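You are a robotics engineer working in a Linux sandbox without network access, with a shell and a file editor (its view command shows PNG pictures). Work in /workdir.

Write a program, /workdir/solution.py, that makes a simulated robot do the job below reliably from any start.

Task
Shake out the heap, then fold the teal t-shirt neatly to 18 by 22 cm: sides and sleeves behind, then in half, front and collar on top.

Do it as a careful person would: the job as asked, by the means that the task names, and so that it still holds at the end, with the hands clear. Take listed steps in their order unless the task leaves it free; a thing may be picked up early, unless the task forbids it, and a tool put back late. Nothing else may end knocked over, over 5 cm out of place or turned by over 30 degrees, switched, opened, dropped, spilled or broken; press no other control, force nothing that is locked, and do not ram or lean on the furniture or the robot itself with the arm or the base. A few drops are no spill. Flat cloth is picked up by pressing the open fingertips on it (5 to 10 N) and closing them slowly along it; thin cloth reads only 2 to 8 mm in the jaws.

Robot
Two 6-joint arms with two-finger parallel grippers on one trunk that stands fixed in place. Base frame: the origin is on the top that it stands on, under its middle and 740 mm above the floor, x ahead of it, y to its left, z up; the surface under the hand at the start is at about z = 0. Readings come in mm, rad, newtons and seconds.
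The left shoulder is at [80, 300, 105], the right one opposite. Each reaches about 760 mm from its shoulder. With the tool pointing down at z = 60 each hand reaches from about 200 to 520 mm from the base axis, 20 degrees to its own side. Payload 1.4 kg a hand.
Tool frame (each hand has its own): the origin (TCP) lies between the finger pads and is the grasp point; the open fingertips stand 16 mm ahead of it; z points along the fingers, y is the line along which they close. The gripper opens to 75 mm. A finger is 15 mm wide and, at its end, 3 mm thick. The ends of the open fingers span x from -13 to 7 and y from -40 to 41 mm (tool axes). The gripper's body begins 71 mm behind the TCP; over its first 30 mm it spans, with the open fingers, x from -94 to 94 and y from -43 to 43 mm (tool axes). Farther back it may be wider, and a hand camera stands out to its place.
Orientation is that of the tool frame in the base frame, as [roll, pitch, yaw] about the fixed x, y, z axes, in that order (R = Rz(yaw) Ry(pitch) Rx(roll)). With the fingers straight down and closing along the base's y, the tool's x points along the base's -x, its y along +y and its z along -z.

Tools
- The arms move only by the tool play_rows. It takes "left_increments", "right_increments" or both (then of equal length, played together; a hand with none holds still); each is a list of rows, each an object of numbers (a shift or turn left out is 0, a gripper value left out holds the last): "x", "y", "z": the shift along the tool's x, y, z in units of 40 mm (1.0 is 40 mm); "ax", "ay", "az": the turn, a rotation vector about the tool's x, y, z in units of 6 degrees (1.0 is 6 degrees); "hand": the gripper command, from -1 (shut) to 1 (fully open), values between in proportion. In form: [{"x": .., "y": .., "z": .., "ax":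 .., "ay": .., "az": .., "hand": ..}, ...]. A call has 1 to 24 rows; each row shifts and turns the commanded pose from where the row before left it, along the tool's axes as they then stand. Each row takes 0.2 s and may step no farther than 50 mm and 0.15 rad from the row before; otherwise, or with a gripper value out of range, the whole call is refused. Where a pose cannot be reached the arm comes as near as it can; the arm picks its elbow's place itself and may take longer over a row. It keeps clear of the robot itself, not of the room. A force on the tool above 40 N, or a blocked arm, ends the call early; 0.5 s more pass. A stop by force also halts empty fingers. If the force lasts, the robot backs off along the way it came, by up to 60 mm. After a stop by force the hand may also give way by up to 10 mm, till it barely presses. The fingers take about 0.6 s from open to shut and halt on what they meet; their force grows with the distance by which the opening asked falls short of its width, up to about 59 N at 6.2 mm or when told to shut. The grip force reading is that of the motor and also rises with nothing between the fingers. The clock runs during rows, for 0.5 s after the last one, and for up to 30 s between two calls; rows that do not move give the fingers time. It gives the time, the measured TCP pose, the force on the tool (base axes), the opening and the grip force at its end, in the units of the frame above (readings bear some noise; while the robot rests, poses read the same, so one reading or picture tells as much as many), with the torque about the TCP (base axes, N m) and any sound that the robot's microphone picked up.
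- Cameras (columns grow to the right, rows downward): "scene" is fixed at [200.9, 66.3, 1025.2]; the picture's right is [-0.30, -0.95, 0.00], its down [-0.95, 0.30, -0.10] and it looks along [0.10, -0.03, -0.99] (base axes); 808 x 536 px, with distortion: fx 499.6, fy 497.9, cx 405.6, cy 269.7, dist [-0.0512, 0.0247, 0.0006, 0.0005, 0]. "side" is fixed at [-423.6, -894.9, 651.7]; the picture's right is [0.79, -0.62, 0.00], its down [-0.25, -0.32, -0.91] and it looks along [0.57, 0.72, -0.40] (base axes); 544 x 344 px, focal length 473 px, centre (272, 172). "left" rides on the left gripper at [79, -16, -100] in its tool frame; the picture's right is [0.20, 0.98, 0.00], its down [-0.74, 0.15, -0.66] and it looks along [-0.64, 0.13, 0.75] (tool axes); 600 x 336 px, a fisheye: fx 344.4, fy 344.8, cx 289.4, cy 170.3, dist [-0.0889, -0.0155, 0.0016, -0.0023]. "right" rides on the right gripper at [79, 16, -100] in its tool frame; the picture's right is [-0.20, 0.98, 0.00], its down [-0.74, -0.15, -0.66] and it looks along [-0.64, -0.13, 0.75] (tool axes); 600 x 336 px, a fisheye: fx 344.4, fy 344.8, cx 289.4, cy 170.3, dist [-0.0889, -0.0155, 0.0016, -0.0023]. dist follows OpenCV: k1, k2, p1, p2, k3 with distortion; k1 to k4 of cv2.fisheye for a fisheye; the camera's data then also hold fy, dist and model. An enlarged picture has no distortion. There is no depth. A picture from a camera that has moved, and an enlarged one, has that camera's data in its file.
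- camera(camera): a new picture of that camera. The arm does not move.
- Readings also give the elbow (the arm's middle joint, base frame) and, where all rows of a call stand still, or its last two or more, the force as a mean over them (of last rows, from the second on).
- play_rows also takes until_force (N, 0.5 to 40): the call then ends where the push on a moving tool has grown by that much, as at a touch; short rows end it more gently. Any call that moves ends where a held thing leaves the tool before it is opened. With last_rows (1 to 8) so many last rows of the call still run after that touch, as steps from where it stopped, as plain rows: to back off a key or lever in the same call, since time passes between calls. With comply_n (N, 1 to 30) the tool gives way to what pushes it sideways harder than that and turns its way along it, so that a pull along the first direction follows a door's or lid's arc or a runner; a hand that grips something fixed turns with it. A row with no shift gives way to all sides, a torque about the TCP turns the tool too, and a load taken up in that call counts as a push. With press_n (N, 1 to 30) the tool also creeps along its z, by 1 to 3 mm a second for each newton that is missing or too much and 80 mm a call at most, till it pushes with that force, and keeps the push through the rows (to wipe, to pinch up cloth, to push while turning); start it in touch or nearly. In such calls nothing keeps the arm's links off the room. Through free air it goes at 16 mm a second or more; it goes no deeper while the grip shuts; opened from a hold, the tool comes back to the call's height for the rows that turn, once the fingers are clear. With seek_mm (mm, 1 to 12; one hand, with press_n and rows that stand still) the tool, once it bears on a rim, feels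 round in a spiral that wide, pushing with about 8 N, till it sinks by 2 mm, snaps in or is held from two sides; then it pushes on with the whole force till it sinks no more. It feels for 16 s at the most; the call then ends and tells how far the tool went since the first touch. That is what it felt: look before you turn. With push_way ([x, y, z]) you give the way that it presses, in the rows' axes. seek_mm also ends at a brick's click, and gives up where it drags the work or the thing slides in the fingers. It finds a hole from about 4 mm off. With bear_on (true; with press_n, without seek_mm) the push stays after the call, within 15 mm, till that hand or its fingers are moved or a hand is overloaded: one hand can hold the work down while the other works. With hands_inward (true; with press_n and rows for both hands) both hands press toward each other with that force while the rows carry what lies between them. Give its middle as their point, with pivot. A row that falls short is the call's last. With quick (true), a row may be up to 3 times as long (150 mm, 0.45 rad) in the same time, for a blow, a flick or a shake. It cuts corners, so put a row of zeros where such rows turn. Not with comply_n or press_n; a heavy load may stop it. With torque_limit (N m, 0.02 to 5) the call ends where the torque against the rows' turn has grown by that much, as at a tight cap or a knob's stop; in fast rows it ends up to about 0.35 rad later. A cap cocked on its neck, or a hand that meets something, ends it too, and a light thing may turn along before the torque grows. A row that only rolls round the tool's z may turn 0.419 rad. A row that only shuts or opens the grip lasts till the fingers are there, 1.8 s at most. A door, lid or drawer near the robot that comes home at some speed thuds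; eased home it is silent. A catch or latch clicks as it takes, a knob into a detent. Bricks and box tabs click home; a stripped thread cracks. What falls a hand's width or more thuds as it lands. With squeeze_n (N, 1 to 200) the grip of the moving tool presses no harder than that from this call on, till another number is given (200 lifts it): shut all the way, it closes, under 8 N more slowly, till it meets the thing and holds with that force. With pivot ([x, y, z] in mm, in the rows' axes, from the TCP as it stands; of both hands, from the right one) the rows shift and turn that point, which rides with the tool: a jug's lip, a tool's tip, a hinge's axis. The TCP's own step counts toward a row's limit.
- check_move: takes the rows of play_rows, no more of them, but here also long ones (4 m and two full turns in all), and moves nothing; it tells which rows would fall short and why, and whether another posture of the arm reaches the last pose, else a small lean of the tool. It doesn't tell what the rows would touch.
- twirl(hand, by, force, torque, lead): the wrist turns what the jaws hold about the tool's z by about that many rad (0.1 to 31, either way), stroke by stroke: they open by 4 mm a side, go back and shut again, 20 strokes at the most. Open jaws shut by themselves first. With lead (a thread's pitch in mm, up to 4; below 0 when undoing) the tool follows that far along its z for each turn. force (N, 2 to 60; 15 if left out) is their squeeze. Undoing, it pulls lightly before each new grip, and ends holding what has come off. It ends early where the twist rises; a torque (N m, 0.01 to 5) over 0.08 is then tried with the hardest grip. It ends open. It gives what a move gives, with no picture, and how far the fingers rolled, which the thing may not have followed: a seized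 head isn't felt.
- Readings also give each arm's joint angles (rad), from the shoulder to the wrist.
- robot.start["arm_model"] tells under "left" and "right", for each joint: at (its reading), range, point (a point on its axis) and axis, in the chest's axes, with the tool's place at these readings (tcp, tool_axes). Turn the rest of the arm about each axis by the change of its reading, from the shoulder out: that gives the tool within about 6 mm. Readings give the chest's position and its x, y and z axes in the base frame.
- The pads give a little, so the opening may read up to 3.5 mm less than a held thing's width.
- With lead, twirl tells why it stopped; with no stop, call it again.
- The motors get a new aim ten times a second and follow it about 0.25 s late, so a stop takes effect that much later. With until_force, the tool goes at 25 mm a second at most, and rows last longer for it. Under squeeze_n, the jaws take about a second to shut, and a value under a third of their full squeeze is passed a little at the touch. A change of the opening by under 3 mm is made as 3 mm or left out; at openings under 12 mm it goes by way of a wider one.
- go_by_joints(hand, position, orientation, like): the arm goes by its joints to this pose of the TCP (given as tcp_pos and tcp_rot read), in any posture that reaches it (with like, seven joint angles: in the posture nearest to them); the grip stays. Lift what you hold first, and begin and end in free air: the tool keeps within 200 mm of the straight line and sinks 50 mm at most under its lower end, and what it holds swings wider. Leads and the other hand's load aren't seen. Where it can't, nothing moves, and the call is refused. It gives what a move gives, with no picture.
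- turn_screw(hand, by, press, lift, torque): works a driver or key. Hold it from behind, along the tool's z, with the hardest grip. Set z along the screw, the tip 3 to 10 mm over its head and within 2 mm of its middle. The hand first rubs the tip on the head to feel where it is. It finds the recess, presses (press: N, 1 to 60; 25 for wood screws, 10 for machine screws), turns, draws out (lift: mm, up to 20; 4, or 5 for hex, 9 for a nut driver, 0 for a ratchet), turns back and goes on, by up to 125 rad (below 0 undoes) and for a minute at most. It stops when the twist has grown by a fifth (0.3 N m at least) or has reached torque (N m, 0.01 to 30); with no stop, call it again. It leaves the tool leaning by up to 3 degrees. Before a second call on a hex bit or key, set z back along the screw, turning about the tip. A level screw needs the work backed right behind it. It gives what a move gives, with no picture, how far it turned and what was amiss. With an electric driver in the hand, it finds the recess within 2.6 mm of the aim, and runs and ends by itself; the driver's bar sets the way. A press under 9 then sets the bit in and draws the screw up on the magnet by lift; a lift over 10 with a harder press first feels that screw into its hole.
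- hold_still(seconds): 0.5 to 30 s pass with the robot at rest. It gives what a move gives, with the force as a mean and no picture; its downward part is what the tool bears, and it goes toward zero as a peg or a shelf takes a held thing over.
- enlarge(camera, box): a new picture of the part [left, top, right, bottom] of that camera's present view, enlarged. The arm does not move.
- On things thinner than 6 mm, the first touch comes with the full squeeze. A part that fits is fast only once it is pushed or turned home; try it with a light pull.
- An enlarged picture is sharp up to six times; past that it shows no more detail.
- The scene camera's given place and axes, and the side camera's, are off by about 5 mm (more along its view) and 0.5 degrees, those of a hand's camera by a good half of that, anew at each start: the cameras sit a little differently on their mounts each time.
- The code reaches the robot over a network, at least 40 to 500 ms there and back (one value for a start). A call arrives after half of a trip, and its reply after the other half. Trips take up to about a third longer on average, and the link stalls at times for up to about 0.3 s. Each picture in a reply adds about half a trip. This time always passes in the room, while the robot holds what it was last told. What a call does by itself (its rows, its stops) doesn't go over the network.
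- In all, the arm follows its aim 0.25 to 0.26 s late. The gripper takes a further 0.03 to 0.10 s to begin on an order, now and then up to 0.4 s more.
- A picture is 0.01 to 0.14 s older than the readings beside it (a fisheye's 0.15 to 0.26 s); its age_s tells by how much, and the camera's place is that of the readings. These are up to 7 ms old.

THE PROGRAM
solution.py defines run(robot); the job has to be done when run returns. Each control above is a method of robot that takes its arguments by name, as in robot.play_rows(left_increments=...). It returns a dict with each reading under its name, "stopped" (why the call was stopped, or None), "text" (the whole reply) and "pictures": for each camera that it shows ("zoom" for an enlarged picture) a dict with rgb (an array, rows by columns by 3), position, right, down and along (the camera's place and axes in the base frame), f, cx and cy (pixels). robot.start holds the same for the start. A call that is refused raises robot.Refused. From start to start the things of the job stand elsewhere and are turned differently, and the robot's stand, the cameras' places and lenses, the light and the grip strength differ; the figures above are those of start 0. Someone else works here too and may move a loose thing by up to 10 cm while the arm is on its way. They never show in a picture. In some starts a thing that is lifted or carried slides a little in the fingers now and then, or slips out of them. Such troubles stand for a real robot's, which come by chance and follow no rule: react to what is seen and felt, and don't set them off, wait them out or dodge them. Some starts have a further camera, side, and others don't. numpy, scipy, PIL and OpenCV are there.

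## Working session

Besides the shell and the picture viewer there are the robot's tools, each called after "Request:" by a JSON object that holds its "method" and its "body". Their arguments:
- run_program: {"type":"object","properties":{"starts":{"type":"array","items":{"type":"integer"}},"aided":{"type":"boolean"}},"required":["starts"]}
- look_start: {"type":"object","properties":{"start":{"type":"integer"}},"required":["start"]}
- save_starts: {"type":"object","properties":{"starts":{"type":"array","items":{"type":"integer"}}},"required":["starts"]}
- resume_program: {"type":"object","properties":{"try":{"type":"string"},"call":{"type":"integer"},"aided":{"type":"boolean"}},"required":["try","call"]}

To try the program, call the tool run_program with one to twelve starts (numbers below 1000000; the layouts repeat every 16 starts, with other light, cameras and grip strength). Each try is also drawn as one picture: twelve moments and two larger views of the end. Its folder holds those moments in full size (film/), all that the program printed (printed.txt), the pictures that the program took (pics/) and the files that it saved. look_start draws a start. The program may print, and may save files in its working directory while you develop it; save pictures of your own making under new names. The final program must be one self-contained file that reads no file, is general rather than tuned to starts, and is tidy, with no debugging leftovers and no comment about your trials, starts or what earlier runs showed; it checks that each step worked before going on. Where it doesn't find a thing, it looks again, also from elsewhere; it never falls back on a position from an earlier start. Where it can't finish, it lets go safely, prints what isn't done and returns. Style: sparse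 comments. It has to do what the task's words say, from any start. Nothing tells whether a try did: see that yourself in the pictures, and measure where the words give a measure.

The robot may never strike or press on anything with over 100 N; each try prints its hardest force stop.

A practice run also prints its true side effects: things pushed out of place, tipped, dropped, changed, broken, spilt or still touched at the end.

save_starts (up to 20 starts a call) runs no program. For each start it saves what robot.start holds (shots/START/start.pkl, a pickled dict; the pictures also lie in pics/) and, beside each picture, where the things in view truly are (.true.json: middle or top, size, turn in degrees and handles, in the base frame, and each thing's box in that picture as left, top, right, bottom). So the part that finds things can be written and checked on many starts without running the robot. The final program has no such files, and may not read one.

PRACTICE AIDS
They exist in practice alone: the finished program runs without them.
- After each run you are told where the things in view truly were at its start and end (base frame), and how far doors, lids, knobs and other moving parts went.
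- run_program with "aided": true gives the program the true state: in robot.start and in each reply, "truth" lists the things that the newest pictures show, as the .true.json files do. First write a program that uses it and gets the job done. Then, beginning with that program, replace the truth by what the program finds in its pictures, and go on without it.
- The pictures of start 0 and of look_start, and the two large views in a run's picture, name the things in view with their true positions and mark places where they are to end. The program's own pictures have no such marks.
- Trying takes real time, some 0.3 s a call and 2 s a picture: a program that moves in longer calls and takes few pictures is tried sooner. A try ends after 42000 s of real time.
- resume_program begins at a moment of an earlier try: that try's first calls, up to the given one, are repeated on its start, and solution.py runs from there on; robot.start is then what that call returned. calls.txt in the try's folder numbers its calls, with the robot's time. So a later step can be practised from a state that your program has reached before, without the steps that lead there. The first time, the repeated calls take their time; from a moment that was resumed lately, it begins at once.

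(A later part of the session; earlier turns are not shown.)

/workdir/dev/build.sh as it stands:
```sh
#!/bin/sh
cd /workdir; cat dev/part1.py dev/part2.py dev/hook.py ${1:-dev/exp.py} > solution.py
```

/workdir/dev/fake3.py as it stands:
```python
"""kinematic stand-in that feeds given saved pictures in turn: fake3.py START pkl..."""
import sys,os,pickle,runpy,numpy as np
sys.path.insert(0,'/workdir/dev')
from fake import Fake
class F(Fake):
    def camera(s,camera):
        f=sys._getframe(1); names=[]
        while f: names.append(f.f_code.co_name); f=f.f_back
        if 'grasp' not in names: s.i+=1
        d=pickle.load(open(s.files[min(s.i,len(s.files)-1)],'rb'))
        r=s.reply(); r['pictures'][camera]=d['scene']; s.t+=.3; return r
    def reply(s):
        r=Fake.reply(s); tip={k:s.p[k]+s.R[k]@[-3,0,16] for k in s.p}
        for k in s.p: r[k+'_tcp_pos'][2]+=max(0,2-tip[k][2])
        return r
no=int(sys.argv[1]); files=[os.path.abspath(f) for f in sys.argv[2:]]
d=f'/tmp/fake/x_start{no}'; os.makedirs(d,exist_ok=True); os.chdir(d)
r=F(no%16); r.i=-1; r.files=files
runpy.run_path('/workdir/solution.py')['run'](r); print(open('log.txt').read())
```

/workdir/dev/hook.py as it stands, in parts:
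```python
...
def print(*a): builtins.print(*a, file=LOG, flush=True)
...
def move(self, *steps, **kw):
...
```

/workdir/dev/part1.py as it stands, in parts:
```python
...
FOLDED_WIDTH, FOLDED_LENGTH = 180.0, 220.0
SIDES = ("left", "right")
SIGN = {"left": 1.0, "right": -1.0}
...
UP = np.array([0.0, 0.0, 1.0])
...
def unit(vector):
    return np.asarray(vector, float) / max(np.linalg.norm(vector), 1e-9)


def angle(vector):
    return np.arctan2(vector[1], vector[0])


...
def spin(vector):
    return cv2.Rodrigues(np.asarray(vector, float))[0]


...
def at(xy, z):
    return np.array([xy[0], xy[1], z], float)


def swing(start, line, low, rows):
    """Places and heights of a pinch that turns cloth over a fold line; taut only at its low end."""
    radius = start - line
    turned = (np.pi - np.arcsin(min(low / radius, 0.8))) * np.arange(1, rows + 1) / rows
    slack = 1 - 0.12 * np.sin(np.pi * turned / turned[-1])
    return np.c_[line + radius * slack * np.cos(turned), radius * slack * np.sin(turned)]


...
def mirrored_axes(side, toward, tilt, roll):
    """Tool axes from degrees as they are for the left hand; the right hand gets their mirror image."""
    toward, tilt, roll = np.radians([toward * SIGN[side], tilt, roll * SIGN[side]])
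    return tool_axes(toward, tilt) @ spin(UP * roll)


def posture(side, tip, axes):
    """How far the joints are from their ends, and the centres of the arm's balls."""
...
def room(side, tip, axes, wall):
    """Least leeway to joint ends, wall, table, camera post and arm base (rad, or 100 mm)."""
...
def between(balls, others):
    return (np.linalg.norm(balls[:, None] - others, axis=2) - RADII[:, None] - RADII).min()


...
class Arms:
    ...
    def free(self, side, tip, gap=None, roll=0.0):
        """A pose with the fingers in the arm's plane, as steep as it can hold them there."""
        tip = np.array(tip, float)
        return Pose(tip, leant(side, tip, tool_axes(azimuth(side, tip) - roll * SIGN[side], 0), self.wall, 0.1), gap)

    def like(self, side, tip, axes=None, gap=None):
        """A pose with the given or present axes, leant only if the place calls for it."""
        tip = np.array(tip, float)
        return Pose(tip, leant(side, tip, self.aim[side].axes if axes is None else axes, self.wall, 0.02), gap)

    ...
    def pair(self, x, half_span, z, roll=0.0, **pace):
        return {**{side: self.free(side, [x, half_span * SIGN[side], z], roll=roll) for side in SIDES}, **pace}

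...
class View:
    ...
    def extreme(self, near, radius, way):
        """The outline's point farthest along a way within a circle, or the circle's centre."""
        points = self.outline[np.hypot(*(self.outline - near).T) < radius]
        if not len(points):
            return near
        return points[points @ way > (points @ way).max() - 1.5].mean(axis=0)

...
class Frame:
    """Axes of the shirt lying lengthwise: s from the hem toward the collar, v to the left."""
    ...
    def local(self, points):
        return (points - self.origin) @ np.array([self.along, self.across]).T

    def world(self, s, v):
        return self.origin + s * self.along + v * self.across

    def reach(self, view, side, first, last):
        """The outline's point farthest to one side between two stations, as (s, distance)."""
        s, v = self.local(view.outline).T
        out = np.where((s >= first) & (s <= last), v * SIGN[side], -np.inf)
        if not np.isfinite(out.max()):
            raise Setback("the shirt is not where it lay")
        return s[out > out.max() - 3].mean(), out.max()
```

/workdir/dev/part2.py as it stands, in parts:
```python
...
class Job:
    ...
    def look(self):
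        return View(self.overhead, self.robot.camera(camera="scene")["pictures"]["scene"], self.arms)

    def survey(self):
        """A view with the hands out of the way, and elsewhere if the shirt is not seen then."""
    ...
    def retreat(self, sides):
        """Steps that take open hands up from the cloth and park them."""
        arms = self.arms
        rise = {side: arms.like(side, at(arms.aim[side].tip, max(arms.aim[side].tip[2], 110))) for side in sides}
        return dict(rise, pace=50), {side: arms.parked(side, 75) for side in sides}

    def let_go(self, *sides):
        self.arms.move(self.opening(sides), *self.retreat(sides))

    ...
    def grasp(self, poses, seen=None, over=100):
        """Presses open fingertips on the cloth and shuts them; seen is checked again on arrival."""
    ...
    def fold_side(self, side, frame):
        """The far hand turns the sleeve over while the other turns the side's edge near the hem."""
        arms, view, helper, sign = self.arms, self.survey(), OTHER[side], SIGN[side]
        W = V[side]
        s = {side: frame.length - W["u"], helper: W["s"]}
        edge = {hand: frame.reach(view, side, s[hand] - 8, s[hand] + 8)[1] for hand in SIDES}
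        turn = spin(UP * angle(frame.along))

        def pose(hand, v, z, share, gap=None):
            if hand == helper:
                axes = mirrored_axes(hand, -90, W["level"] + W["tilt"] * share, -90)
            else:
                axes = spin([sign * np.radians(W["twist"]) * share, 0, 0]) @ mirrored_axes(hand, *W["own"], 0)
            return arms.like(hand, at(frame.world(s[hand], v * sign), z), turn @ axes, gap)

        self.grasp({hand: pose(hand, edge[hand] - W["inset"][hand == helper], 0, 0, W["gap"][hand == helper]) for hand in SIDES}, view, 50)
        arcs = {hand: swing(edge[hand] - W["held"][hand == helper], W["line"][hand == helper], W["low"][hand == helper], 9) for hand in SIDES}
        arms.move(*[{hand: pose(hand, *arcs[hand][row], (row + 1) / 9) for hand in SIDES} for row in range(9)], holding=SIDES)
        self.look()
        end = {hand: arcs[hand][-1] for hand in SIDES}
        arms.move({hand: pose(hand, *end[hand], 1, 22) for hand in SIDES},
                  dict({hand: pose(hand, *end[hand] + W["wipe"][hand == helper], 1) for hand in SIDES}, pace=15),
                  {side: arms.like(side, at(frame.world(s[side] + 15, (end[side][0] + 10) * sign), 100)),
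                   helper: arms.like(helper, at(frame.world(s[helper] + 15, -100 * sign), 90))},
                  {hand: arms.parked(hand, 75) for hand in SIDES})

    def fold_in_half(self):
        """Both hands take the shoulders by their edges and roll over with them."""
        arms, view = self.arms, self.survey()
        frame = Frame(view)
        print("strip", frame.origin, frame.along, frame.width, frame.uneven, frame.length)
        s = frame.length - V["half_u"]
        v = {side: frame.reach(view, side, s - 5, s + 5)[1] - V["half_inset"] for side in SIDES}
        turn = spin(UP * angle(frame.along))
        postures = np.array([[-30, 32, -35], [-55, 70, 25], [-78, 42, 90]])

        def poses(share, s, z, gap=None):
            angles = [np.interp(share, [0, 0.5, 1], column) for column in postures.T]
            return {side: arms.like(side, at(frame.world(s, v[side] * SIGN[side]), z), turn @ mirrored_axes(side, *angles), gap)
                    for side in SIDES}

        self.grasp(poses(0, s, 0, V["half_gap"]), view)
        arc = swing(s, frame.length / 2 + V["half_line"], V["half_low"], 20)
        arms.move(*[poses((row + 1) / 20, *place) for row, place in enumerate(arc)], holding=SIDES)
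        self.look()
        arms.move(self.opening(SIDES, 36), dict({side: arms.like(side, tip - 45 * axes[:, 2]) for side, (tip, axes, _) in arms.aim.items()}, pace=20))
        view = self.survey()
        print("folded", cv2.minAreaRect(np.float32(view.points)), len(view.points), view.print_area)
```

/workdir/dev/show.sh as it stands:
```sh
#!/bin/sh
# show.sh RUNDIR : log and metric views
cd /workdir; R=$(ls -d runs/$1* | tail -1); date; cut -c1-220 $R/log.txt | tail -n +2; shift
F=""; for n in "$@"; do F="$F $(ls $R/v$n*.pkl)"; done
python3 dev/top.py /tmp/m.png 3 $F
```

```bash
cd /workdir; dev/show.sh 016 04 05 06 07 08
```

```text
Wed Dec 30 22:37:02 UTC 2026
#1    v01_experiment area 132722 print 8296 open 0.9 top 29.0 [[72, 166, 9], [51, -140, 6], [393, -146, 1], [366, 154, 1], [479, -16, 2]]
frame [63.91  9.71] [ 1.   -0.07] 309.3390871845401 10.33908718454012 421.6859634062225
#2    v02_fold_side area 132719 print 8284 open 0.9 top 29.0 [[72, 166, 9], [51, -140, 6], [393, -146, 1], [366, 154, 1], [479, -16, 2]]
    pinch left [372.27 178.57] closing 53 fingers [ 0.17 -0.12 -0.98]
    pinch right [165.31 150.49] closing 86 fingers [ 0.  0. -1.]
#4 [75.3|15] grasp l [371 186  55] e[-1  7  5] F[-2  2 -1] o38.0 f0 t-0 | r [163 149  55] e[-2 -1  5] F[-1 -6 -2] o35.6 f0 t0
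#6 [76.7|28] grasp l [381 181   6] e[ 8  3 13] F[2 0 4] o38.0 f0 t0 | r [163 152   7] e[-3  1 14] F[2 3 8] o35.8 f0 t1
#7 [77.9|54] grasp l [380 179   5] e[ 7  1 12] F[ 1 -1  2] o2.0 f55 t-0 | r [162 151   7] e[-3  1 14] F[2 2 5] o3.1 f55 t1
#8 [80.5|103] fold_side l [361  -6  33] e[1 3 8] F[0 0 0] o2.0 f55 t6 | r [155  28  19] e[-3  2 -1] F[1 2 0] o3.1 f55 t44
#9    v03_fold_side area 52482 print 619 open 0.67 top 42.0 [[60, 23, 16], [48, -129, 5], [391, -147, 1], [368, 22, 25], [477, -13, 2]]
#11 [84.3|154] fold_side l [294 413 165] e[4 3 0] F[-3 -1 -2] o74.9 f0 t-0 | r [ 287 -404  163] e[-3  6 -2] F[-2  2 -3] o74.8 f0 t0
#12    v04_fold_side area 97089 print 3655 open 0.67 top 44.0 [[62, 16, 20], [48, -129, 5], [391, -147, 1], [366, 19, 24], [477, -13, 2]]
    pinch left [ 146.72 -133.77] closing 86 fingers [ 0. -0. -1.]
    pinch right [ 329.16 -174.19] closing 119 fingers [ 0.18  0.1  -0.98]
#14 [87.1|163] grasp l [ 153 -131   58] e[6 3 8] F[-2  6 -1] o35.9 f0 t-1 | r [ 327 -176   53] e[-3 -1  3] F[ 0 -2  0] o37.8 f0 t0
#16 [88.5|176] grasp l [ 153 -136    9] e[ 7 -2 16] F[ 1 -1  6] o36.0 f0 t-1 | r [ 330 -173    3] e[ 1  1 10] F[-1 -1  9] o37.8 f0 t0
#17 [90.5|221] grasp l [ 153 -134   10] e[ 6  0 17] F[0 0 4] o2.3 f55 t-1 | r [ 328 -168    2] e[-1  6  9] F[0 1 6] o4.5 f42 t2
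#18 [92.9|294] fold_side l [160 -29  23] e[ 6 -1  3] F[ 0 -2  0] o2.3 f56 t-44 | r [332 -33  28] e[-7 -1  3] F[-3 -3 -2] o4.5 f42 t-6
#19    v05_fold_side area 29963 print 0 open 0.44 top 53.0 [[58, 5, 20], [63, -20, 13], [387, -41, 14], [363, 18, 24], [473, -16, 2]]
#21 [96.7|388] fold_side l [293 409 162] e[ 3 -1 -3] F[-2 -2 -3] o75.0 f0 t-1 | r [ 290 -413  162] e[ 0 -3 -3] F[-2  0 -3] o74.9 f0 t-0
#22    v06_fold_in_half area 63842 print 295 open 0.44 top 51.0 [[63, 10, 18], [63, -20, 14], [387, -41, 10], [362, 19, 23], [474, -16, 2]]
strip [58.87  6.52] [ 1.   -0.06] 158.7343548328273 3.7343548328273073 421.1269846330349
    pinch left [435.24  51.85] closing 87 fingers [ 0.44 -0.29 -0.85]
    pinch right [428.15 -70.76] closing 86 fingers [ 0.47  0.24 -0.85]
#24 [98.8|396] grasp l [435  56 106] e[0 4 6] F[-4  3 -2] o38.0 f0 t-18 | r [424 -72  99] e[-4 -1 -1] F[-3 -3 -2] o38.0 f0 t18
#26 [100.4|426] grasp l [442  51  15] e[ 7 -1 22] F[-4  2 10] o38.0 f0 t-19 | r [429 -68   9] e[ 1  3 16] F[-2 -2 11] o37.8 f0 t19
#27 [101.9|494] grasp l [445  50  13] e[ 9 -2 20] F[0 0 2] o2.9 f55 t-19 | r [433 -64   7] e[ 5  6 14] F[1 0 3] o2.9 f55 t19
#28 [106.6|616] fold_in_half l [123  69  42] e[ 5 -2 10] F[2 0 2] o2.7 f55 t44 | r [111 -49  41] e[0 4 9] F[ 1 -1  1] o2.7 f55 t-43
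#29    v07_fold_in_half area 35057 print 0 open 0.26 top 63.0 [[63, 8, 19], [63, -21, 14], [189, -99, 35], [237, 82, 29], [97, 12, 20]]
#31 [108.6|661] fold_in_half l [117 102  65] e[4 2 0] F[ 2 -1 -2] o35.8 f0 t42 | r [100 -81  64] e[-3  0 -2] F[ 1  2 -2] o35.8 f0 t-42
#32 [112.0|671] survey l [291 412 166] e[1 2 1] F[-2 -1 -3] o74.8 f0 t-0 | r [ 287 -407  164] e[-3  3 -1] F[-2  2 -2] o74.8 f0 t-0
#33    v08_fold_in_half area 36516 print 42 open 0.26 top 61.0 [[62, 11, 18], [63, -20, 15], [190, -100, 34], [239, 84, 27], [95, 10, 20]]
folded ((162.70187377929688, 3.58441162109375), (217.67959594726562, 211.9921112060547), 88.72696685791016) 36516 42
```

View /tmp/m.png

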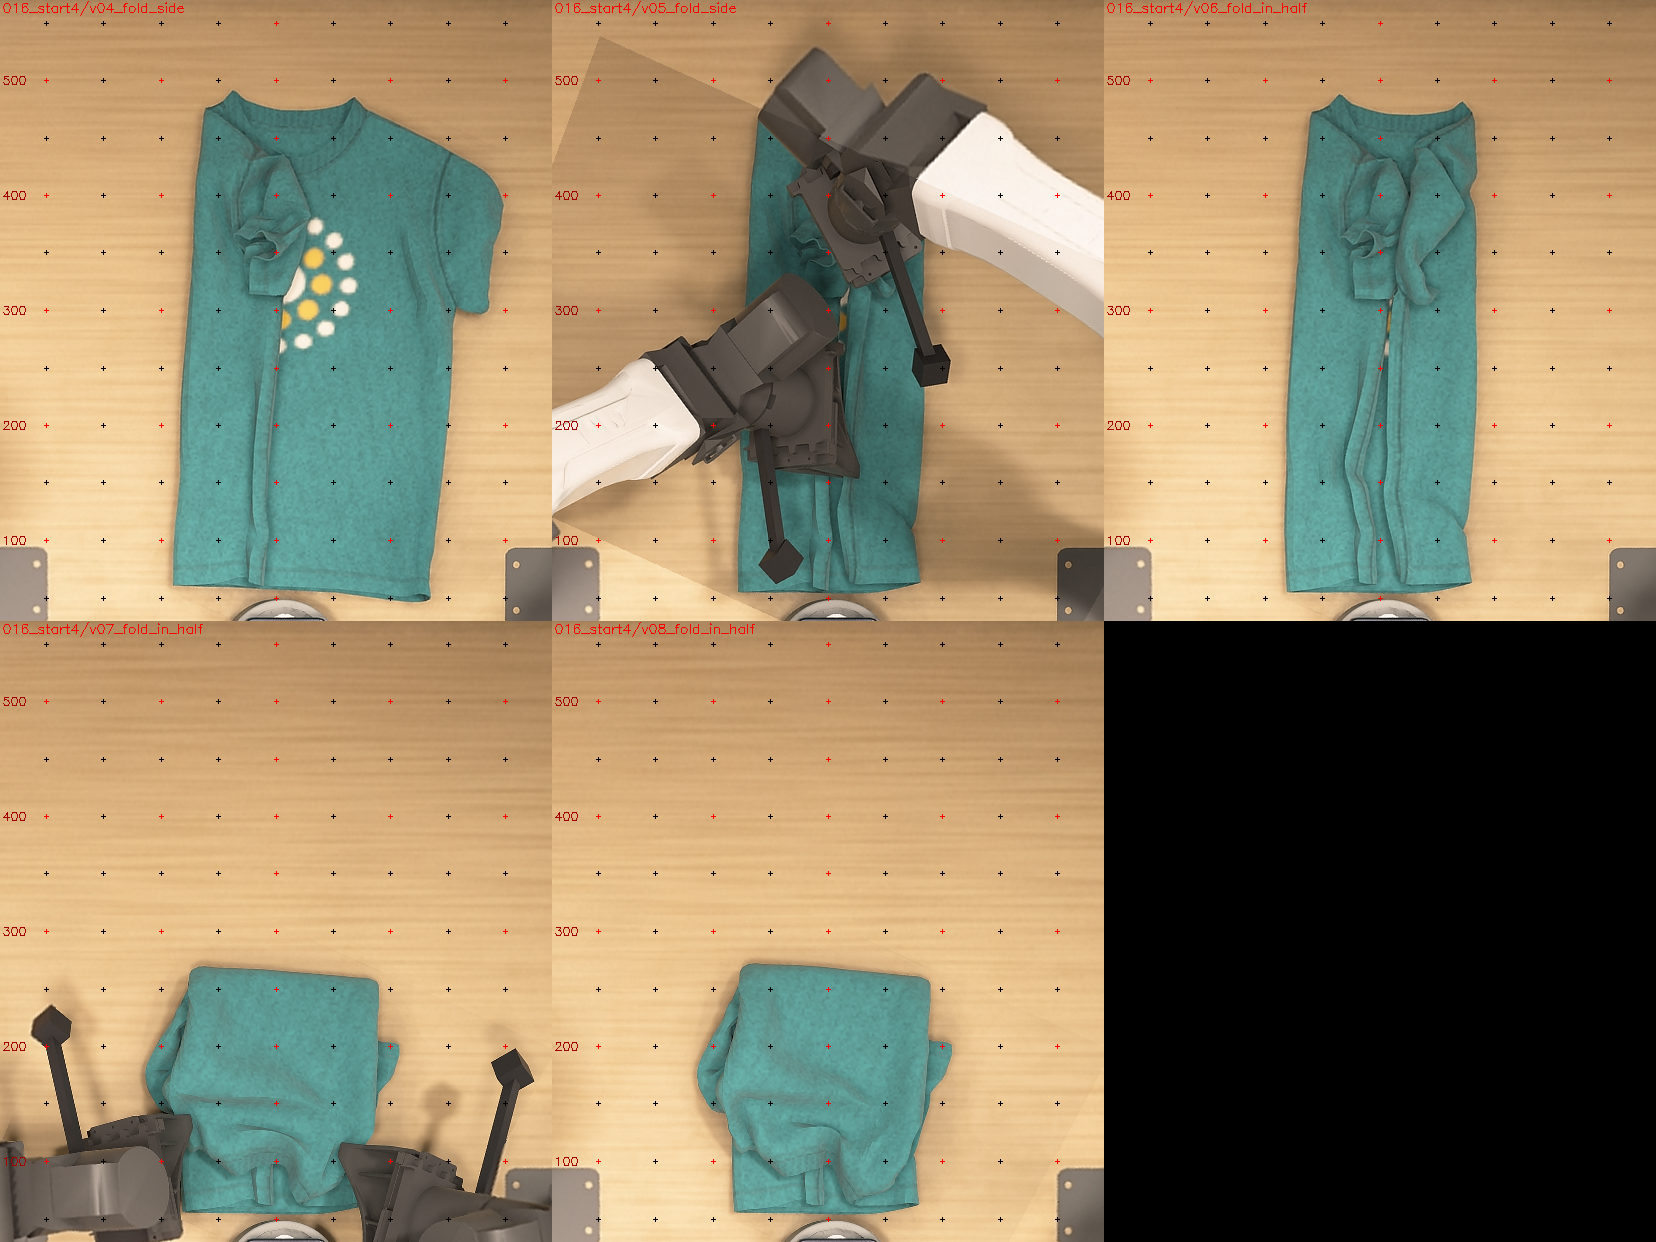

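```bash
cd /workdir; python3 -c "
import cv2
im=cv2.imread('start0/pics/000_side.png'); cv2.imwrite('/tmp/m.png',cv2.resize(im,None,fx=2.5,fy=2.5,interpolation=cv2.INTER_CUBIC))"; sed -n 55,66p runs/016_start4/calls.txt
```

```text
55 88.5 s play_rows
56 90.5 s play_rows
57 92.9 s play_rows
58 93.0 s camera
59 93.2 s enlarge
60 96.7 s play_rows
61 96.8 s camera
62 96.9 s enlarge
63 98.8 s play_rows
64 99.0 s camera
65 100.4 s play_rows
66 101.9 s play_rows
```

View /tmp/m.png

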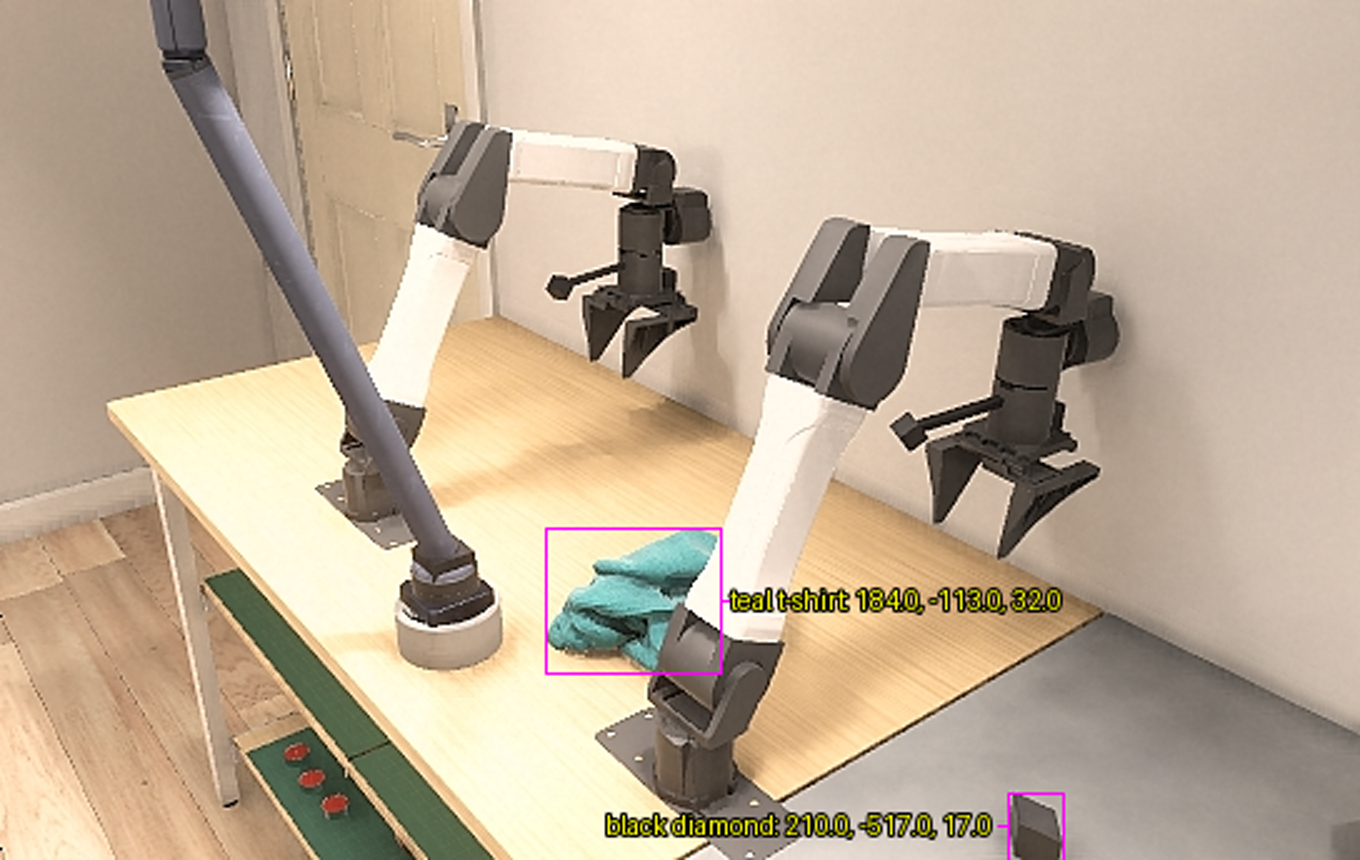

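```bash
cd /workdir; python3 - <<'E'
exec(open('dev/part1.py').read())
def ax(side,tow,tilt,phi): return spin([0,-np.radians(phi),0])@mirrored_axes(side,tow,tilt,0)
print('start')
for x in (470,485,500):
  for tow in (-90,-75,-60,-45):
    row=[]
    for tilt in (15,22,30,38):
        tips={s:np.array([x,68*SIGN[s],0.]) for s in SIDES}
        b=[posture(s,tips[s],ax(s,tow,tilt,0))[1] for s in SIDES]
        row.append((round(room('left',tips['left'],ax('left',tow,tilt,0),545),2),round(between(*b))))
    print(x,tow,[(float(a),b) for a,b in row])
print('end', ax('left',-90,30,20)[:,2])
for x in (55,75):
 for tow in (-90,-70):
  for phi in (0,15,30,45):
    row=[]
    for tilt in (15,22,30,38):
        tips={s:np.array([x,68*SIGN[s],25.]) for s in SIDES}
        b=[posture(s,tips[s],ax(s,tow,tilt,phi))[1] for s in SIDES]
        row.append((round(room('left',tips['left'],ax('left',tow,tilt,phi),545),2),round(posture('left',tips['left'],ax('left',tow,tilt,phi))[0],2),round(between(*b))))
    print(x,tow,phi,[(float(a),float(c),b) for a,c,b in row])
E
```

```text
start
470 -90 [(-0.24, -10), (-0.25, 18), (-0.25, 50), (-0.26, 82)]
470 -75 [(-0.21, -8), (-0.15, 19), (-0.08, 50), (-0.01, 81)]
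470 -60 [(-0.19, -2), (-0.06, 22), (0.08, 50), (0.23, 78)]
470 -45 [(-0.16, 7), (0.01, 28), (0.22, 50), (0.23, 73)]
485 -90 [(-0.39, -10), (-0.4, 18), (-0.41, 50), (-0.42, 82)]
485 -75 [(-0.37, -8), (-0.31, 19), (-0.24, 50), (-0.16, 81)]
485 -60 [(-0.34, -2), (-0.22, 22), (-0.07, 50), (0.08, 78)]
485 -45 [(-0.32, 8), (-0.14, 28), (0.07, 50), (0.23, 73)]
500 -90 [(-0.55, -10), (-0.56, 18), (-0.56, 50), (-0.57, 82)]
500 -75 [(-0.52, -8), (-0.46, 19), (-0.39, 50), (-0.32, 81)]
500 -60 [(-0.5, -2), (-0.37, 22), (-0.23, 50), (-0.08, 78)]
500 -45 [(-0.47, 8), (-0.3, 28), (-0.09, 50), (0.13, 73)]
end [ 0.29619813 -0.5        -0.81379768]
55 -90 0 [(-0.26, 0.41, -60), (-0.17, 0.4, -9), (-0.05, 0.4, 50), (0.05, 0.35, 82)]
55 -90 15 [(-0.47, 0.2, -58), (-0.35, 0.17, -7), (-0.21, 0.15, 50), (-0.05, 0.12, 82)]
55 -90 30 [(-0.55, 0.02, -53), (-0.41, -0.02, -3), (-0.25, -0.06, 50), (-0.1, -0.1, 82)]
55 -90 45 [(-0.48, -0.12, -41), (-0.35, -0.16, 5), (-0.21, -0.21, 50), (-0.26, -0.26, 82)]
55 -70 0 [(-0.16, 0.4, -61), (-0.12, 0.35, -14), (-0.05, 0.3, 42), (0.04, 0.23, 80)]
55 -70 15 [(-0.39, 0.19, -60), (-0.32, 0.13, -12), (-0.2, 0.06, 43), (-0.07, -0.02, 80)]
55 -70 30 [(-0.52, 0.01, -53), (-0.4, -0.05, -7), (-0.25, -0.12, 47), (-0.2, -0.2, 80)]
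55 -70 45 [(-0.5, -0.12, -39), (-0.36, -0.18, 6), (-0.25, -0.25, 50), (-0.31, -0.31, 80)]
75 -90 0 [(-0.08, 0.5, -60), (-0.01, 0.5, -9), (0.09, 0.48, 50), (0.06, 0.35, 82)]
75 -90 15 [(-0.33, 0.28, -60), (-0.24, 0.27, -9), (-0.11, 0.25, 50), (0.03, 0.24, 82)]
75 -90 30 [(-0.5, 0.09, -56), (-0.38, 0.06, -7), (-0.23, 0.03, 50), (-0.07, 0.0, 82)]
75 -90 45 [(-0.55, -0.05, -48), (-0.41, -0.09, 0), (-0.25, -0.13, 50), (-0.17, -0.17, 82)]
75 -70 0 [(0.02, 0.48, -61), (0.04, 0.45, -14), (0.09, 0.41, 42), (0.16, 0.35, 80)]
75 -70 15 [(-0.24, 0.27, -61), (-0.19, 0.22, -14), (-0.11, 0.16, 42), (-0.01, 0.09, 80)]
75 -70 30 [(-0.44, 0.09, -57), (-0.35, 0.03, -11), (-0.23, -0.04, 43), (-0.11, -0.11, 80)]
75 -70 45 [(-0.53, -0.06, -46), (-0.4, -0.11, -1), (-0.25, -0.18, 50), (-0.24, -0.24, 80)]
```

```bash
cd /workdir; python3 - <<'E'
p=open('dev/part2.py').read()
a=p.index('    def fold_in_half')
p=p[:a]+'''    def fold_in_half(self):
        """Both hands carry the shoulders' corners to the hem, low, so that the sleeves stay in."""
        arms, view = self.arms, self.survey()
        frame = Frame(view)
        print("strip", frame.origin, frame.along, frame.width, frame.uneven, frame.length)
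        turn, corner = spin(UP * angle(frame.along)), {}
        for side in SIDES:
            way = unit(frame.along * 0.8 + SIGN[side] * frame.across)
            place = view.extreme(frame.world(frame.length - 20, SIGN[side] * frame.width / 2), 45, way)
            corner[side] = frame.local(place - V["half_inset"] * way)
        print(corner)

        def poses(share, places, gap=None):
            return {side: arms.like(side, at(frame.world(s, corner[side][1]), z), turn @ spin([0, -np.radians(V["half_phi"]) * share**2, 0])
                                    @ mirrored_axes(side, -45 - 40 * share, 33 + 3 * share, 0), gap)
                    for side, (s, z) in places.items()}

        self.grasp(poses(0, {side: (corner[side][0], 0) for side in SIDES}, V["half_gap"]), view)
        arcs = {side: np.minimum(swing(corner[side][0] - V["half_held"], frame.length / 2 + V["half_line"], V["half_low"], 20), [np.inf, V["half_z"]]) for side in SIDES}
        arms.move(*[poses((row + 1) / 20, {side: arcs[side][row] for side in SIDES}) for row in range(20)], holding=SIDES)
        self.look()
        end = {side: arcs[side][-1] for side in SIDES}
        arms.move(poses(1, end, 22), dict(poses(1, {side: end[side] + V["half_wipe"] for side in SIDES}), pace=12),
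                  {side: arms.free(side, arms.aim[side].tip + [10, 25 * SIGN[side], 85]) for side in SIDES})
        view = self.survey()
        print("folded", cv2.minAreaRect(np.float32(view.points)), len(view.points), view.print_area)
'''
p=p.replace('''        arcs = {hand: swing(edge[hand] - W["held"][hand == helper], W["line"][hand == helper], W["low"][hand == helper], 9) for hand in SIDES}
''','''        arcs = {hand: swing(edge[hand] - W["held"][hand == helper], line[hand] + W["line"][hand == helper], W["low"][hand == helper], 9) for hand in SIDES}
''').replace('''        turn = spin(UP * angle(frame.along))

        def pose(hand, v''','''        opposite = {hand: frame.reach(view, helper, s[hand] - 25, s[hand] + 25)[1] for hand in SIDES}
        line = {hand: FOLDED_WIDTH - opposite[hand] if opposite[hand] < 115 else FOLDED_WIDTH / 2 for hand in SIDES}
        print("edge", edge, "opposite", opposite)
        turn = spin(UP * angle(frame.along))

        def pose(hand, v''')
open('dev/part2.py','w').write(p)
E
cat > dev/exp.py <<'E'
V = dict(relax=10, hem_taut=6, far=522, near=84, half_inset=12, half_gap=40, half_held=0, half_line=2, half_low=28, half_z=80, half_phi=10, half_wipe=(-18, -3),
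         left=dict(u=125, s=92, own=(-33,12), inset=(10, 6), gap=(38, 34), held=(12, 12), level=0, tilt=45, twist=8, line=(7, 1), low=(25, 20), wipe=((-35, 0), (-25, -3))),
         right=dict(u=125, s=92, own=(-33,12), inset=(7, 6), gap=(36, 34), held=(12, 12), level=0, tilt=45, twist=8, line=(7, 1), low=(25, 20), wipe=((-35, 0), (-25, -3))))
def experiment(job):
    LIMIT[0] = job.arms.state['clock'] + 100
    frame = Frame(job.survey())
    print('frame', frame.origin, frame.along, frame.width, frame.uneven, frame.length)
    for side in SIDES:
        try: job.fold_side(side, frame)
        except Setback as e:
            print('setback', e); job.let_go(*SIDES); V[side]['inset'] = (12, 14); job.fold_side(side, frame)
    job.fold_in_half()
E
sh dev/build.sh; F=runs/016_start4/v02*.pkl; G=runs/016_start4/v04*.pkl; S=runs/016_start4/v06*.pkl; python3 dev/fake3.py 4 $F $F $F $G $G $S | grep -vE 'open 0'
```

```text
began 22:38:52 /tmp/fake/x_start4 {'relax': 10, 'hem_taut': 6, 'far': 522, 'near': 84, 'half_inset': 12, 'half_gap': 40, 'half_held': 0, 'half_line': 2, 'half_low': 28, 'half_z': 80, 'half_phi': 10, 'half_wipe': (-18, -3), 'left': {'u': 125, 's': 92, 'own': (-33, 12), 'inset': (10, 6), 'gap': (38, 34), 'held': (12, 12), 'level': 0, 'tilt': 45, 'twist': 8, 'line': (7, 1), 'low': (25, 20), 'wipe': ((-35, 0), (-25, -3))}, 'right': {'u': 125, 's': 92, 'own': (-33, 12), 'inset': (7, 6), 'gap': (36, 34), 'held': (12, 12), 'level': 0, 'tilt': 45, 'twist': 8, 'line': (7, 1), 'low': (25, 20), 'wipe': ((-35, 0), (-25, -3))}}
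#1 [1.5|0] survey l [290 410 165] e[0 0 0] F[0 0 0] o75.0 f0 t0 | r [ 290 -410  165] e[0 0 0] F[0 0 0] o75.0 f0 t-0
frame [63.92  9.71] [ 1.   -0.07] 309.83802119612807 10.838021196128068 421.6710640168184
edge {'left': np.float64(198.62364878026656), 'right': np.float64(155.09376051984916)} opposite {'left': np.float64(182.17035121671412), 'right': np.float64(154.6369115209178)}
    pinch left [372.27 178.57] closing 53 fingers [ 0.17 -0.12 -0.98]
    pinch right [165.46 152.48] closing 86 fingers [ 0.  0. -1.]
#5 [4.9|0] grasp l [372 179  50] e[0 0 0] F[0 0 0] o38.0 f0 t0 | r [165 152  50] e[0 0 0] F[0 0 0] o34.0 f0 t0
#7 [6.5|0] grasp l [372 179   2] e[0 0 9] F[0 0 0] o38.0 f0 t0 | r [165 152   2] e[0 0 9] F[0 0 0] o34.0 f0 t0
#8 [7.4|0] grasp l [372 179   2] e[0 0 9] F[0 0 0] o4 f0 t0 | r [165 152   2] e[0 0 9] F[0 0 0] o4 f0 t0
#9 [10.1|0] fold_side l [361   1  25] e[0 0 0] F[0 0 0] o4 f0 t7 | r [159  47  20] e[0 0 0] F[0 0 0] o4 f0 t49
#12 [13.8|0] fold_side l [290 410 165] e[0 0 0] F[0 0 0] o75.0 f0 t-0 | r [ 290 -410  165] e[0 0 0] F[0 0 0] o75.0 f0 t0
edge {'left': np.float64(145.7677217151345), 'right': np.float64(176.68635033668548)} opposite {'left': np.float64(79.04109244775577), 'right': np.float64(80.66052373478387)}
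    pinch left [ 146.6  -135.77] closing 86 fingers [ 0. -0. -1.]
    pinch right [ 348.89 -178.98] closing 119 fingers [ 0.18  0.1  -0.98]
#15 [16.9|0] grasp l [ 147 -136   50] e[0 0 0] F[0 0 0] o34.0 f0 t-0 | r [ 349 -179   50] e[0 0 0] F[0 0 0] o36.0 f0 t0
#17 [18.5|0] grasp l [ 147 -136    2] e[0 0 9] F[0 0 0] o34.0 f0 t-0 | r [ 349 -179    2] e[0 0 9] F[0 0 0] o36.0 f0 t-0
#18 [19.4|0] grasp l [ 147 -136    2] e[0 0 9] F[0 0 0] o4 f0 t-0 | r [ 349 -179    2] e[0 0 9] F[0 0 0] o4 f0 t-0
#19 [21.9|0] fold_side l [151 -73  20] e[0 0 0] F[0 0 0] o4 f0 t-34 | r [356 -63  25] e[0 0 0] F[0 0 0] o4 f0 t-7
#22 [25.8|0] fold_side l [290 410 165] e[0 0 0] F[0 0 0] o75.0 f0 t-0 | r [ 290 -410  165] e[0 0 0] F[0 0 0] o75.0 f0 t0
strip [58.87  6.52] [ 1.   -0.06] 158.7343548328273 3.7343548328273073 421.1269846330349
{'left': array([401.21,  64.68]), 'right': array([414.15, -47.88])}
    pinch left [463.14  47.91] closing 42 fingers [ 0.36 -0.41 -0.84]
    pinch right [469.56 -65.21] closing 132 fingers [ 0.41  0.36 -0.84]
#25 [28.3|0] grasp l [463  48 100] e[0 0 0] F[0 0 0] o40.0 f0 t0 | r [470 -65 100] e[0 0 0] F[0 0 0] o40.0 f0 t-0
#27 [30.1|0] grasp l [463  48   2] e[0 0 9] F[0 0 0] o40.0 f0 t0 | r [470 -65   2] e[0 0 9] F[0 0 0] o40.0 f0 t-0
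#28 [31.0|0] grasp l [463  48   2] e[0 0 9] F[0 0 0] o4 f0 t0 | r [470 -65   2] e[0 0 9] F[0 0 0] o4 f0 t-0
#29 [35.7|1] fold_in_half l [89 70 28] e[0 0 0] F[0 0 0] o4 f0 t10 | r [ 69 -42  28] e[0 0 0] F[0 0 0] o4 f0 t-8
    ? room right 2 [ 51.04 -40.99  25.  ] -0.05
    ? arms apart (-30, 'row', 5, 'balls', 5, 5)
#32 [38.4|1] fold_in_half l [ 99  95 113] e[0 0 0] F[0 0 0] o22.0 f0 t0 | r [ 79 -67 113] e[0 0 0] F[0 0 0] o22.0 f0 t-0
    ? arms apart (-23, 'row', 0, 'balls', 5, 5)
#33 [41.1|1] survey l [290 410 165] e[0 0 0] F[0 0 0] o75.0 f0 t-0 | r [ 290 -410  165] e[0 0 0] F[0 0 0] o75.0 f0 t0
folded ((271.2359619140625, -2.64642333984375), (160.98370361328125, 429.78973388671875), 88.75463104248047) 63842 295
```

```bash
cd /workdir; python3 - <<'E'
p=open('dev/part2.py').read()
p=p.replace('''            way = unit(frame.along * 0.8 + SIGN[side] * frame.across)
            place = view.extreme(frame.world(frame.length - 20, SIGN[side] * frame.width / 2), 45, way)
            corner[side] = frame.local(place - V["half_inset"] * way)''','''            out = SIGN[side] * frame.across
            place = view.extreme(frame.world(frame.length - 20, SIGN[side] * frame.width / 2), 45, unit(frame.along + 2 * out))
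            corner[side] = frame.local(place - V["half_inset"] * unit(frame.along + out))''')
p=p.replace('''{side: arms.free(side, arms.aim[side].tip + [10, 25 * SIGN[side], 85]) for side in SIDES})
        view''','''{side: arms.like(side, at(frame.world(end[side][0] + 10, 110 * SIGN[side]), 85)) for side in SIDES},
                  arms.pair(230, 220, 120), *self.retreat(SIDES)[1:])
        view''')
p=p.replace("FOLDED_WIDTH - opposite[hand] if","np.clip(FOLDED_WIDTH - opposite[hand], 82, 98) if")
open('dev/part2.py','w').write(p)
E
sh dev/build.sh; F=runs/016_start4/v02*.pkl; G=runs/016_start4/v04*.pkl; S=runs/016_start4/v06*.pkl; python3 dev/fake3.py 4 $F $F $F $G $G $S | grep -E '\?|FAKE|Error|Trace|pinch|half '
```

```text
    pinch left [372.27 178.57] closing 53 fingers [ 0.17 -0.12 -0.98]
    pinch right [165.46 152.48] closing 86 fingers [ 0.  0. -1.]
    pinch left [ 146.6  -135.77] closing 86 fingers [ 0. -0. -1.]
    pinch right [ 348.89 -178.98] closing 119 fingers [ 0.18  0.1  -0.98]
#23    v06_fold_in_half area 63842 print 295 open 0.19 top 97.0 [[256, -158, 2], [264, -99, 1], [247, -41, 1], [327, -174, 1], [294, -106, 61]]
    pinch left [461.16  49.27] closing 42 fingers [ 0.36 -0.41 -0.84]
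    pinch right [467.52 -66.54] closing 132 fingers [ 0.41  0.36 -0.84]
#29 [36.1|1] fold_in_half l [91 71 28] e[0 0 0] F[0 0 0] o4 f0 t10 | r [ 71 -44  28] e[0 0 0] F[0 0 0] o4 f0 t-8
#30    v07_fold_in_half area 63842 print 295 open 0.19 top 97.0 [[256, -158, 2], [264, -99, 1], [247, -41, 1], [327, -174, 1], [294, -106, 61]]
    ? room right 2 [ 52.93 -42.54  25.  ] -0.03
#32 [40.6|1] fold_in_half l [290 410 165] e[0 0 0] F[0 0 0] o75.0 f0 t0 | r [ 290 -410  165] e[0 0 0] F[0 0 0] o75.0 f0 t0
#33    v08_fold_in_half area 63842 print 295 open 0.19 top 97.0 [[256, -158, 2], [264, -99, 1], [247, -41, 1], [327, -174, 1], [294, -106, 61]]
```

```bash
cd /workdir; python3 - <<'E'
p=open('dev/part2.py').read()
p=p.replace("frame.world(s, corner[side][1]), z), turn @ spin([0","frame.world(s, corner[side][1] - share * aside), z), turn @ spin([0").replace("        print(corner)\n","        aside = (corner[\"left\"][1] + corner[\"right\"][1]) / 2\n        print(corner)\n")
open('dev/part2.py','w').write(p)
E
sh dev/build.sh; F=runs/016_start4/v02*.pkl; G=runs/016_start4/v04*.pkl; S=runs/016_start4/v06*.pkl; python3 dev/fake3.py 4 $F $F $F $G $G $S | grep -E '\?|FAKE|Error|Trace'
```

```text
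(no output)
```

Request:
{"method": "resume_program", "body": {"try": "013_start4", "call": 39, "aided": true}}

```text
start 4: the program ran to its end; ended at 111 s after 28 calls; force stops 0; side effects: tee is still touched; picture: runs/017_start4/film.png
truly, at the start (base frame, mm): teal t-shirt middle [280.0, -130.0, 32.0], its own corners (two of the hem, then the upper outer ends) [[256.0, -158.0, 2.0], [264.0, -99.0, 1.0], [247.0, -41.0, 1.0], [327.0, -174.0, 1.0]], the middle of its top edge [294.0, -106.0, 61.0], 19% lying open; black diamond middle [260.0, -567.0, 17.0], turned -106.0 degrees; beige diamond middle [185.0, -567.0, 8.0], turned -68.0 degrees; gold diamond middle [260.0, -652.0, 13.0], turned -64.0 degrees; beige diamond middle [110.0, -567.0, 8.0], turned -94.0 degrees; black diamond middle [185.0, -652.0, 17.0], turned -111.0 degrees
truly, at the end (base frame, mm): teal t-shirt middle [159.0, 13.0, 20.0], its own corners (two of the hem, then the upper outer ends) [[61.0, 47.0, 14.0], [80.0, -76.0, 22.0], [107.0, -22.0, 21.0], [181.0, 59.0, 9.0]], the middle of its top edge [118.0, 0.0, 72.0], 24% lying open
```

```bash
cd /workdir; dev/show.sh 017 04 05 06 07 08
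```

```text
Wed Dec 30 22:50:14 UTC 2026
#1    v01_experiment area 132722 print 8296 open 0.9 top 29.0 [[72, 166, 9], [51, -140, 6], [393, -146, 1], [366, 154, 1], [479, -16, 2]]
frame [63.91  9.71] [ 1.   -0.07] 309.3390871845401 10.33908718454012 421.6859634062225
#2    v02_fold_side area 132719 print 8284 open 0.9 top 29.0 [[72, 166, 9], [51, -140, 6], [393, -146, 1], [366, 154, 1], [479, -16, 2]]
edge {'left': np.float64(198.62364878026654), 'right': np.float64(155.09376051984916)} opposite {'left': np.float64(182.17035121671412), 'right': np.float64(154.63691152091783)}
    pinch left [372.27 178.57] closing 53 fingers [ 0.17 -0.12 -0.98]
    pinch right [165.44 152.48] closing 86 fingers [ 0.  0. -1.]
#4 [75.3|9] grasp l [371 186  54] e[-1  8  4] F[-1  2  0] o38.0 f0 t-0 | r [164 154  54] e[-2  1  4] F[2 2 0] o34.6 f0 t1
#6 [76.6|17] grasp l [381 181   6] e[ 8  3 13] F[1 1 4] o38.0 f0 t0 | r [162 153   7] e[-4  1 14] F[3 6 8] o34.7 f0 t0
#7 [77.9|33] grasp l [380 180   6] e[ 8  2 13] F[0 0 2] o2.0 f55 t-0 | r [160 151   7] e[-5 -1 14] F[1 1 6] o2.1 f55 t0
#8 [80.5|113] fold_side l [362   5  33] e[1 4 8] F[-4  4 -1] o2.0 f55 t6 | r [155  48  18] e[-3  2 -2] F[ 1  2 -1] o1.8 f55 t49
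#9    v03_fold_side area 56636 print 615 open 0.71 top 42.0 [[59, 56, 13], [49, -132, 5], [392, -147, 1], [362, 31, 15], [477, -13, 2]]
#11 [84.1|189] fold_side l [294 414 163] e[ 4  4 -2] F[1 0 0] o74.9 f0 t0 | r [ 288 -404  163] e[-2  6 -2] F[-1  2 -3] o74.5 f0 t0
#12    v04_fold_side area 104462 print 5844 open 0.72 top 45.0 [[59, 57, 13], [49, -132, 5], [392, -147, 1], [361, 30, 16], [477, -13, 2]]
edge {'left': np.float64(147.82872190419087), 'right': np.float64(177.42316178904352)} opposite {'left': np.float64(98.05730253592505), 'right': np.float64(95.41384577170064)}
    pinch left [ 146.45 -137.82] closing 86 fingers [ 0. -0. -1.]
    pinch right [ 348.84 -179.71] closing 119 fingers [ 0.18  0.1  -0.98]
#14 [86.9|197] grasp l [ 153 -135   58] e[6 3 8] F[-2  6 -1] o33.9 f0 t-0 | r [ 344 -182   51] e[-5 -2  1] F[ 0 -2  0] o35.5 f0 t0
#16 [88.3|211] grasp l [ 154 -140    9] e[ 7 -2 16] F[ 1 -1  7] o33.9 f0 t-1 | r [ 350 -179    3] e[ 1  1 10] F[-1 -1  9] o35.4 f0 t0
#17 [89.9|248] grasp l [ 153 -137    9] e[ 6  1 16] F[0 0 4] o2.9 f55 t-1 | r [ 348 -174    3] e[-1  6 10] F[0 1 8] o3.5 f55 t2
#18 [92.7|325] fold_side l [161 -31  24] e[8 0 4] F[ 1 -2 -1] o2.7 f56 t-44 | r [353 -34  28] e[-6 -2  3] F[-4 -4 -2] o3.5 f55 t-6
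#19    v05_fold_side area 37854 print 6 open 0.49 top 49.0 [[54, 46, 13], [120, -101, 42], [397, -31, 11], [358, 28, 16], [475, -14, 2]]
#21 [100.8|468] fold_side l [292 408 163] e[ 2 -2 -2] F[-3 -2 -3] o75.0 f0 t-1 | r [ 288 -412  162] e[-2 -2 -3] F[-2  0 -3] o74.8 f0 t-0
#22    v06_fold_in_half area 70148 print 1048 open 0.49 top 50.0 [[54, 46, 13], [79, -73, 25], [398, -30, 12], [358, 30, 15], [475, -14, 2]]
strip [57.78 17.14] [ 1.   -0.08] 167.50881756076177 12.141182439238236 424.3790968751219
{'left': array([394.39,  76.86]), 'right': array([408.69, -60.1 ])}
    pinch left [456.89  63.63] closing 41 fingers [ 0.35 -0.41 -0.84]
    pinch right [460.69 -74.02] closing 131 fingers [ 0.41  0.35 -0.84]
#24 [103.2|476] grasp l [458  69 106] e[1 5 6] F[-4  2 -2] o40.0 f0 t-0 | r [459 -76 100] e[-2 -2  0] F[-4 -3 -2] o39.8 f0 t0
#26 [104.8|497] grasp l [468  63  14] e[11 -1 21] F[-1  0  3] o40.0 f0 t0 | r [466 -71   7] e[ 5  3 14] F[0 0 4] o39.8 f0 t-0
#27 [106.2|517] grasp l [468  61  14] e[11 -3 21] F[ 1 -1  3] o2.5 f55 t0 | r [465 -68   8] e[ 4  6 15] F[-1  0  2] o2.5 f55 t0
   ! ["left hand out of reach, approached as far as the arm can: row 19 (row 19: the arm would meet the robot's body; short by 26.0 mm and 0.087 rad)"]
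#28 [110.7|577] fold_in_half l [129  77  87] e[0 0 0] F[1 0 1] o2.3 f56 t8 | r [ 85 -46  66] e[ 1  7 11] F[0 2 2] o2.5 f55 t-8
Traceback (most recent call last):
  File "solution.py", line 834, in run
    try: experiment(Job(Spy(robot)))
         ~~~~~~~~~~^^^^^^^^^^^^^^^^^
  File "solution.py", line 847, in experiment
    job.fold_in_half()
    ~~~~~~~~~~~~~~~~^^
  File "solution.py", line 749, in fold_in_half
    arms.move(*[poses((row + 1) / 20, {side: arcs[side][row] for side in SIDES}) for row in range(20)], holding=SIDES)
    ~~~~~~~~~^^^^^^^^^^^^^^^^^^^^^^^^^^^^^^^^^^^^^^^^^^^^^^^^^^^^^^^^^^^^^^^^^^^^^^^^^^^^^^^^^^^^^^^^^^^^^^^^^^^^^^^^^
  File "solution.py", line 775, in move
    try: _move(self, *steps, **kw)
         ~~~~~^^^^^^^^^^^^^^^^^^^^
  File "solution.py", line 256, in move
    raise Setback(f"a move ended early: {self.state['stopped'] or short[0]}")
<run_path>.Setback: a move ended early: left hand out of reach, approached as far as the arm can: row 19
ls: cannot access 'runs/017_start4/v07*.pkl': No such file or directory
ls: cannot access 'runs/017_start4/v08*.pkl': No such file or directory
```

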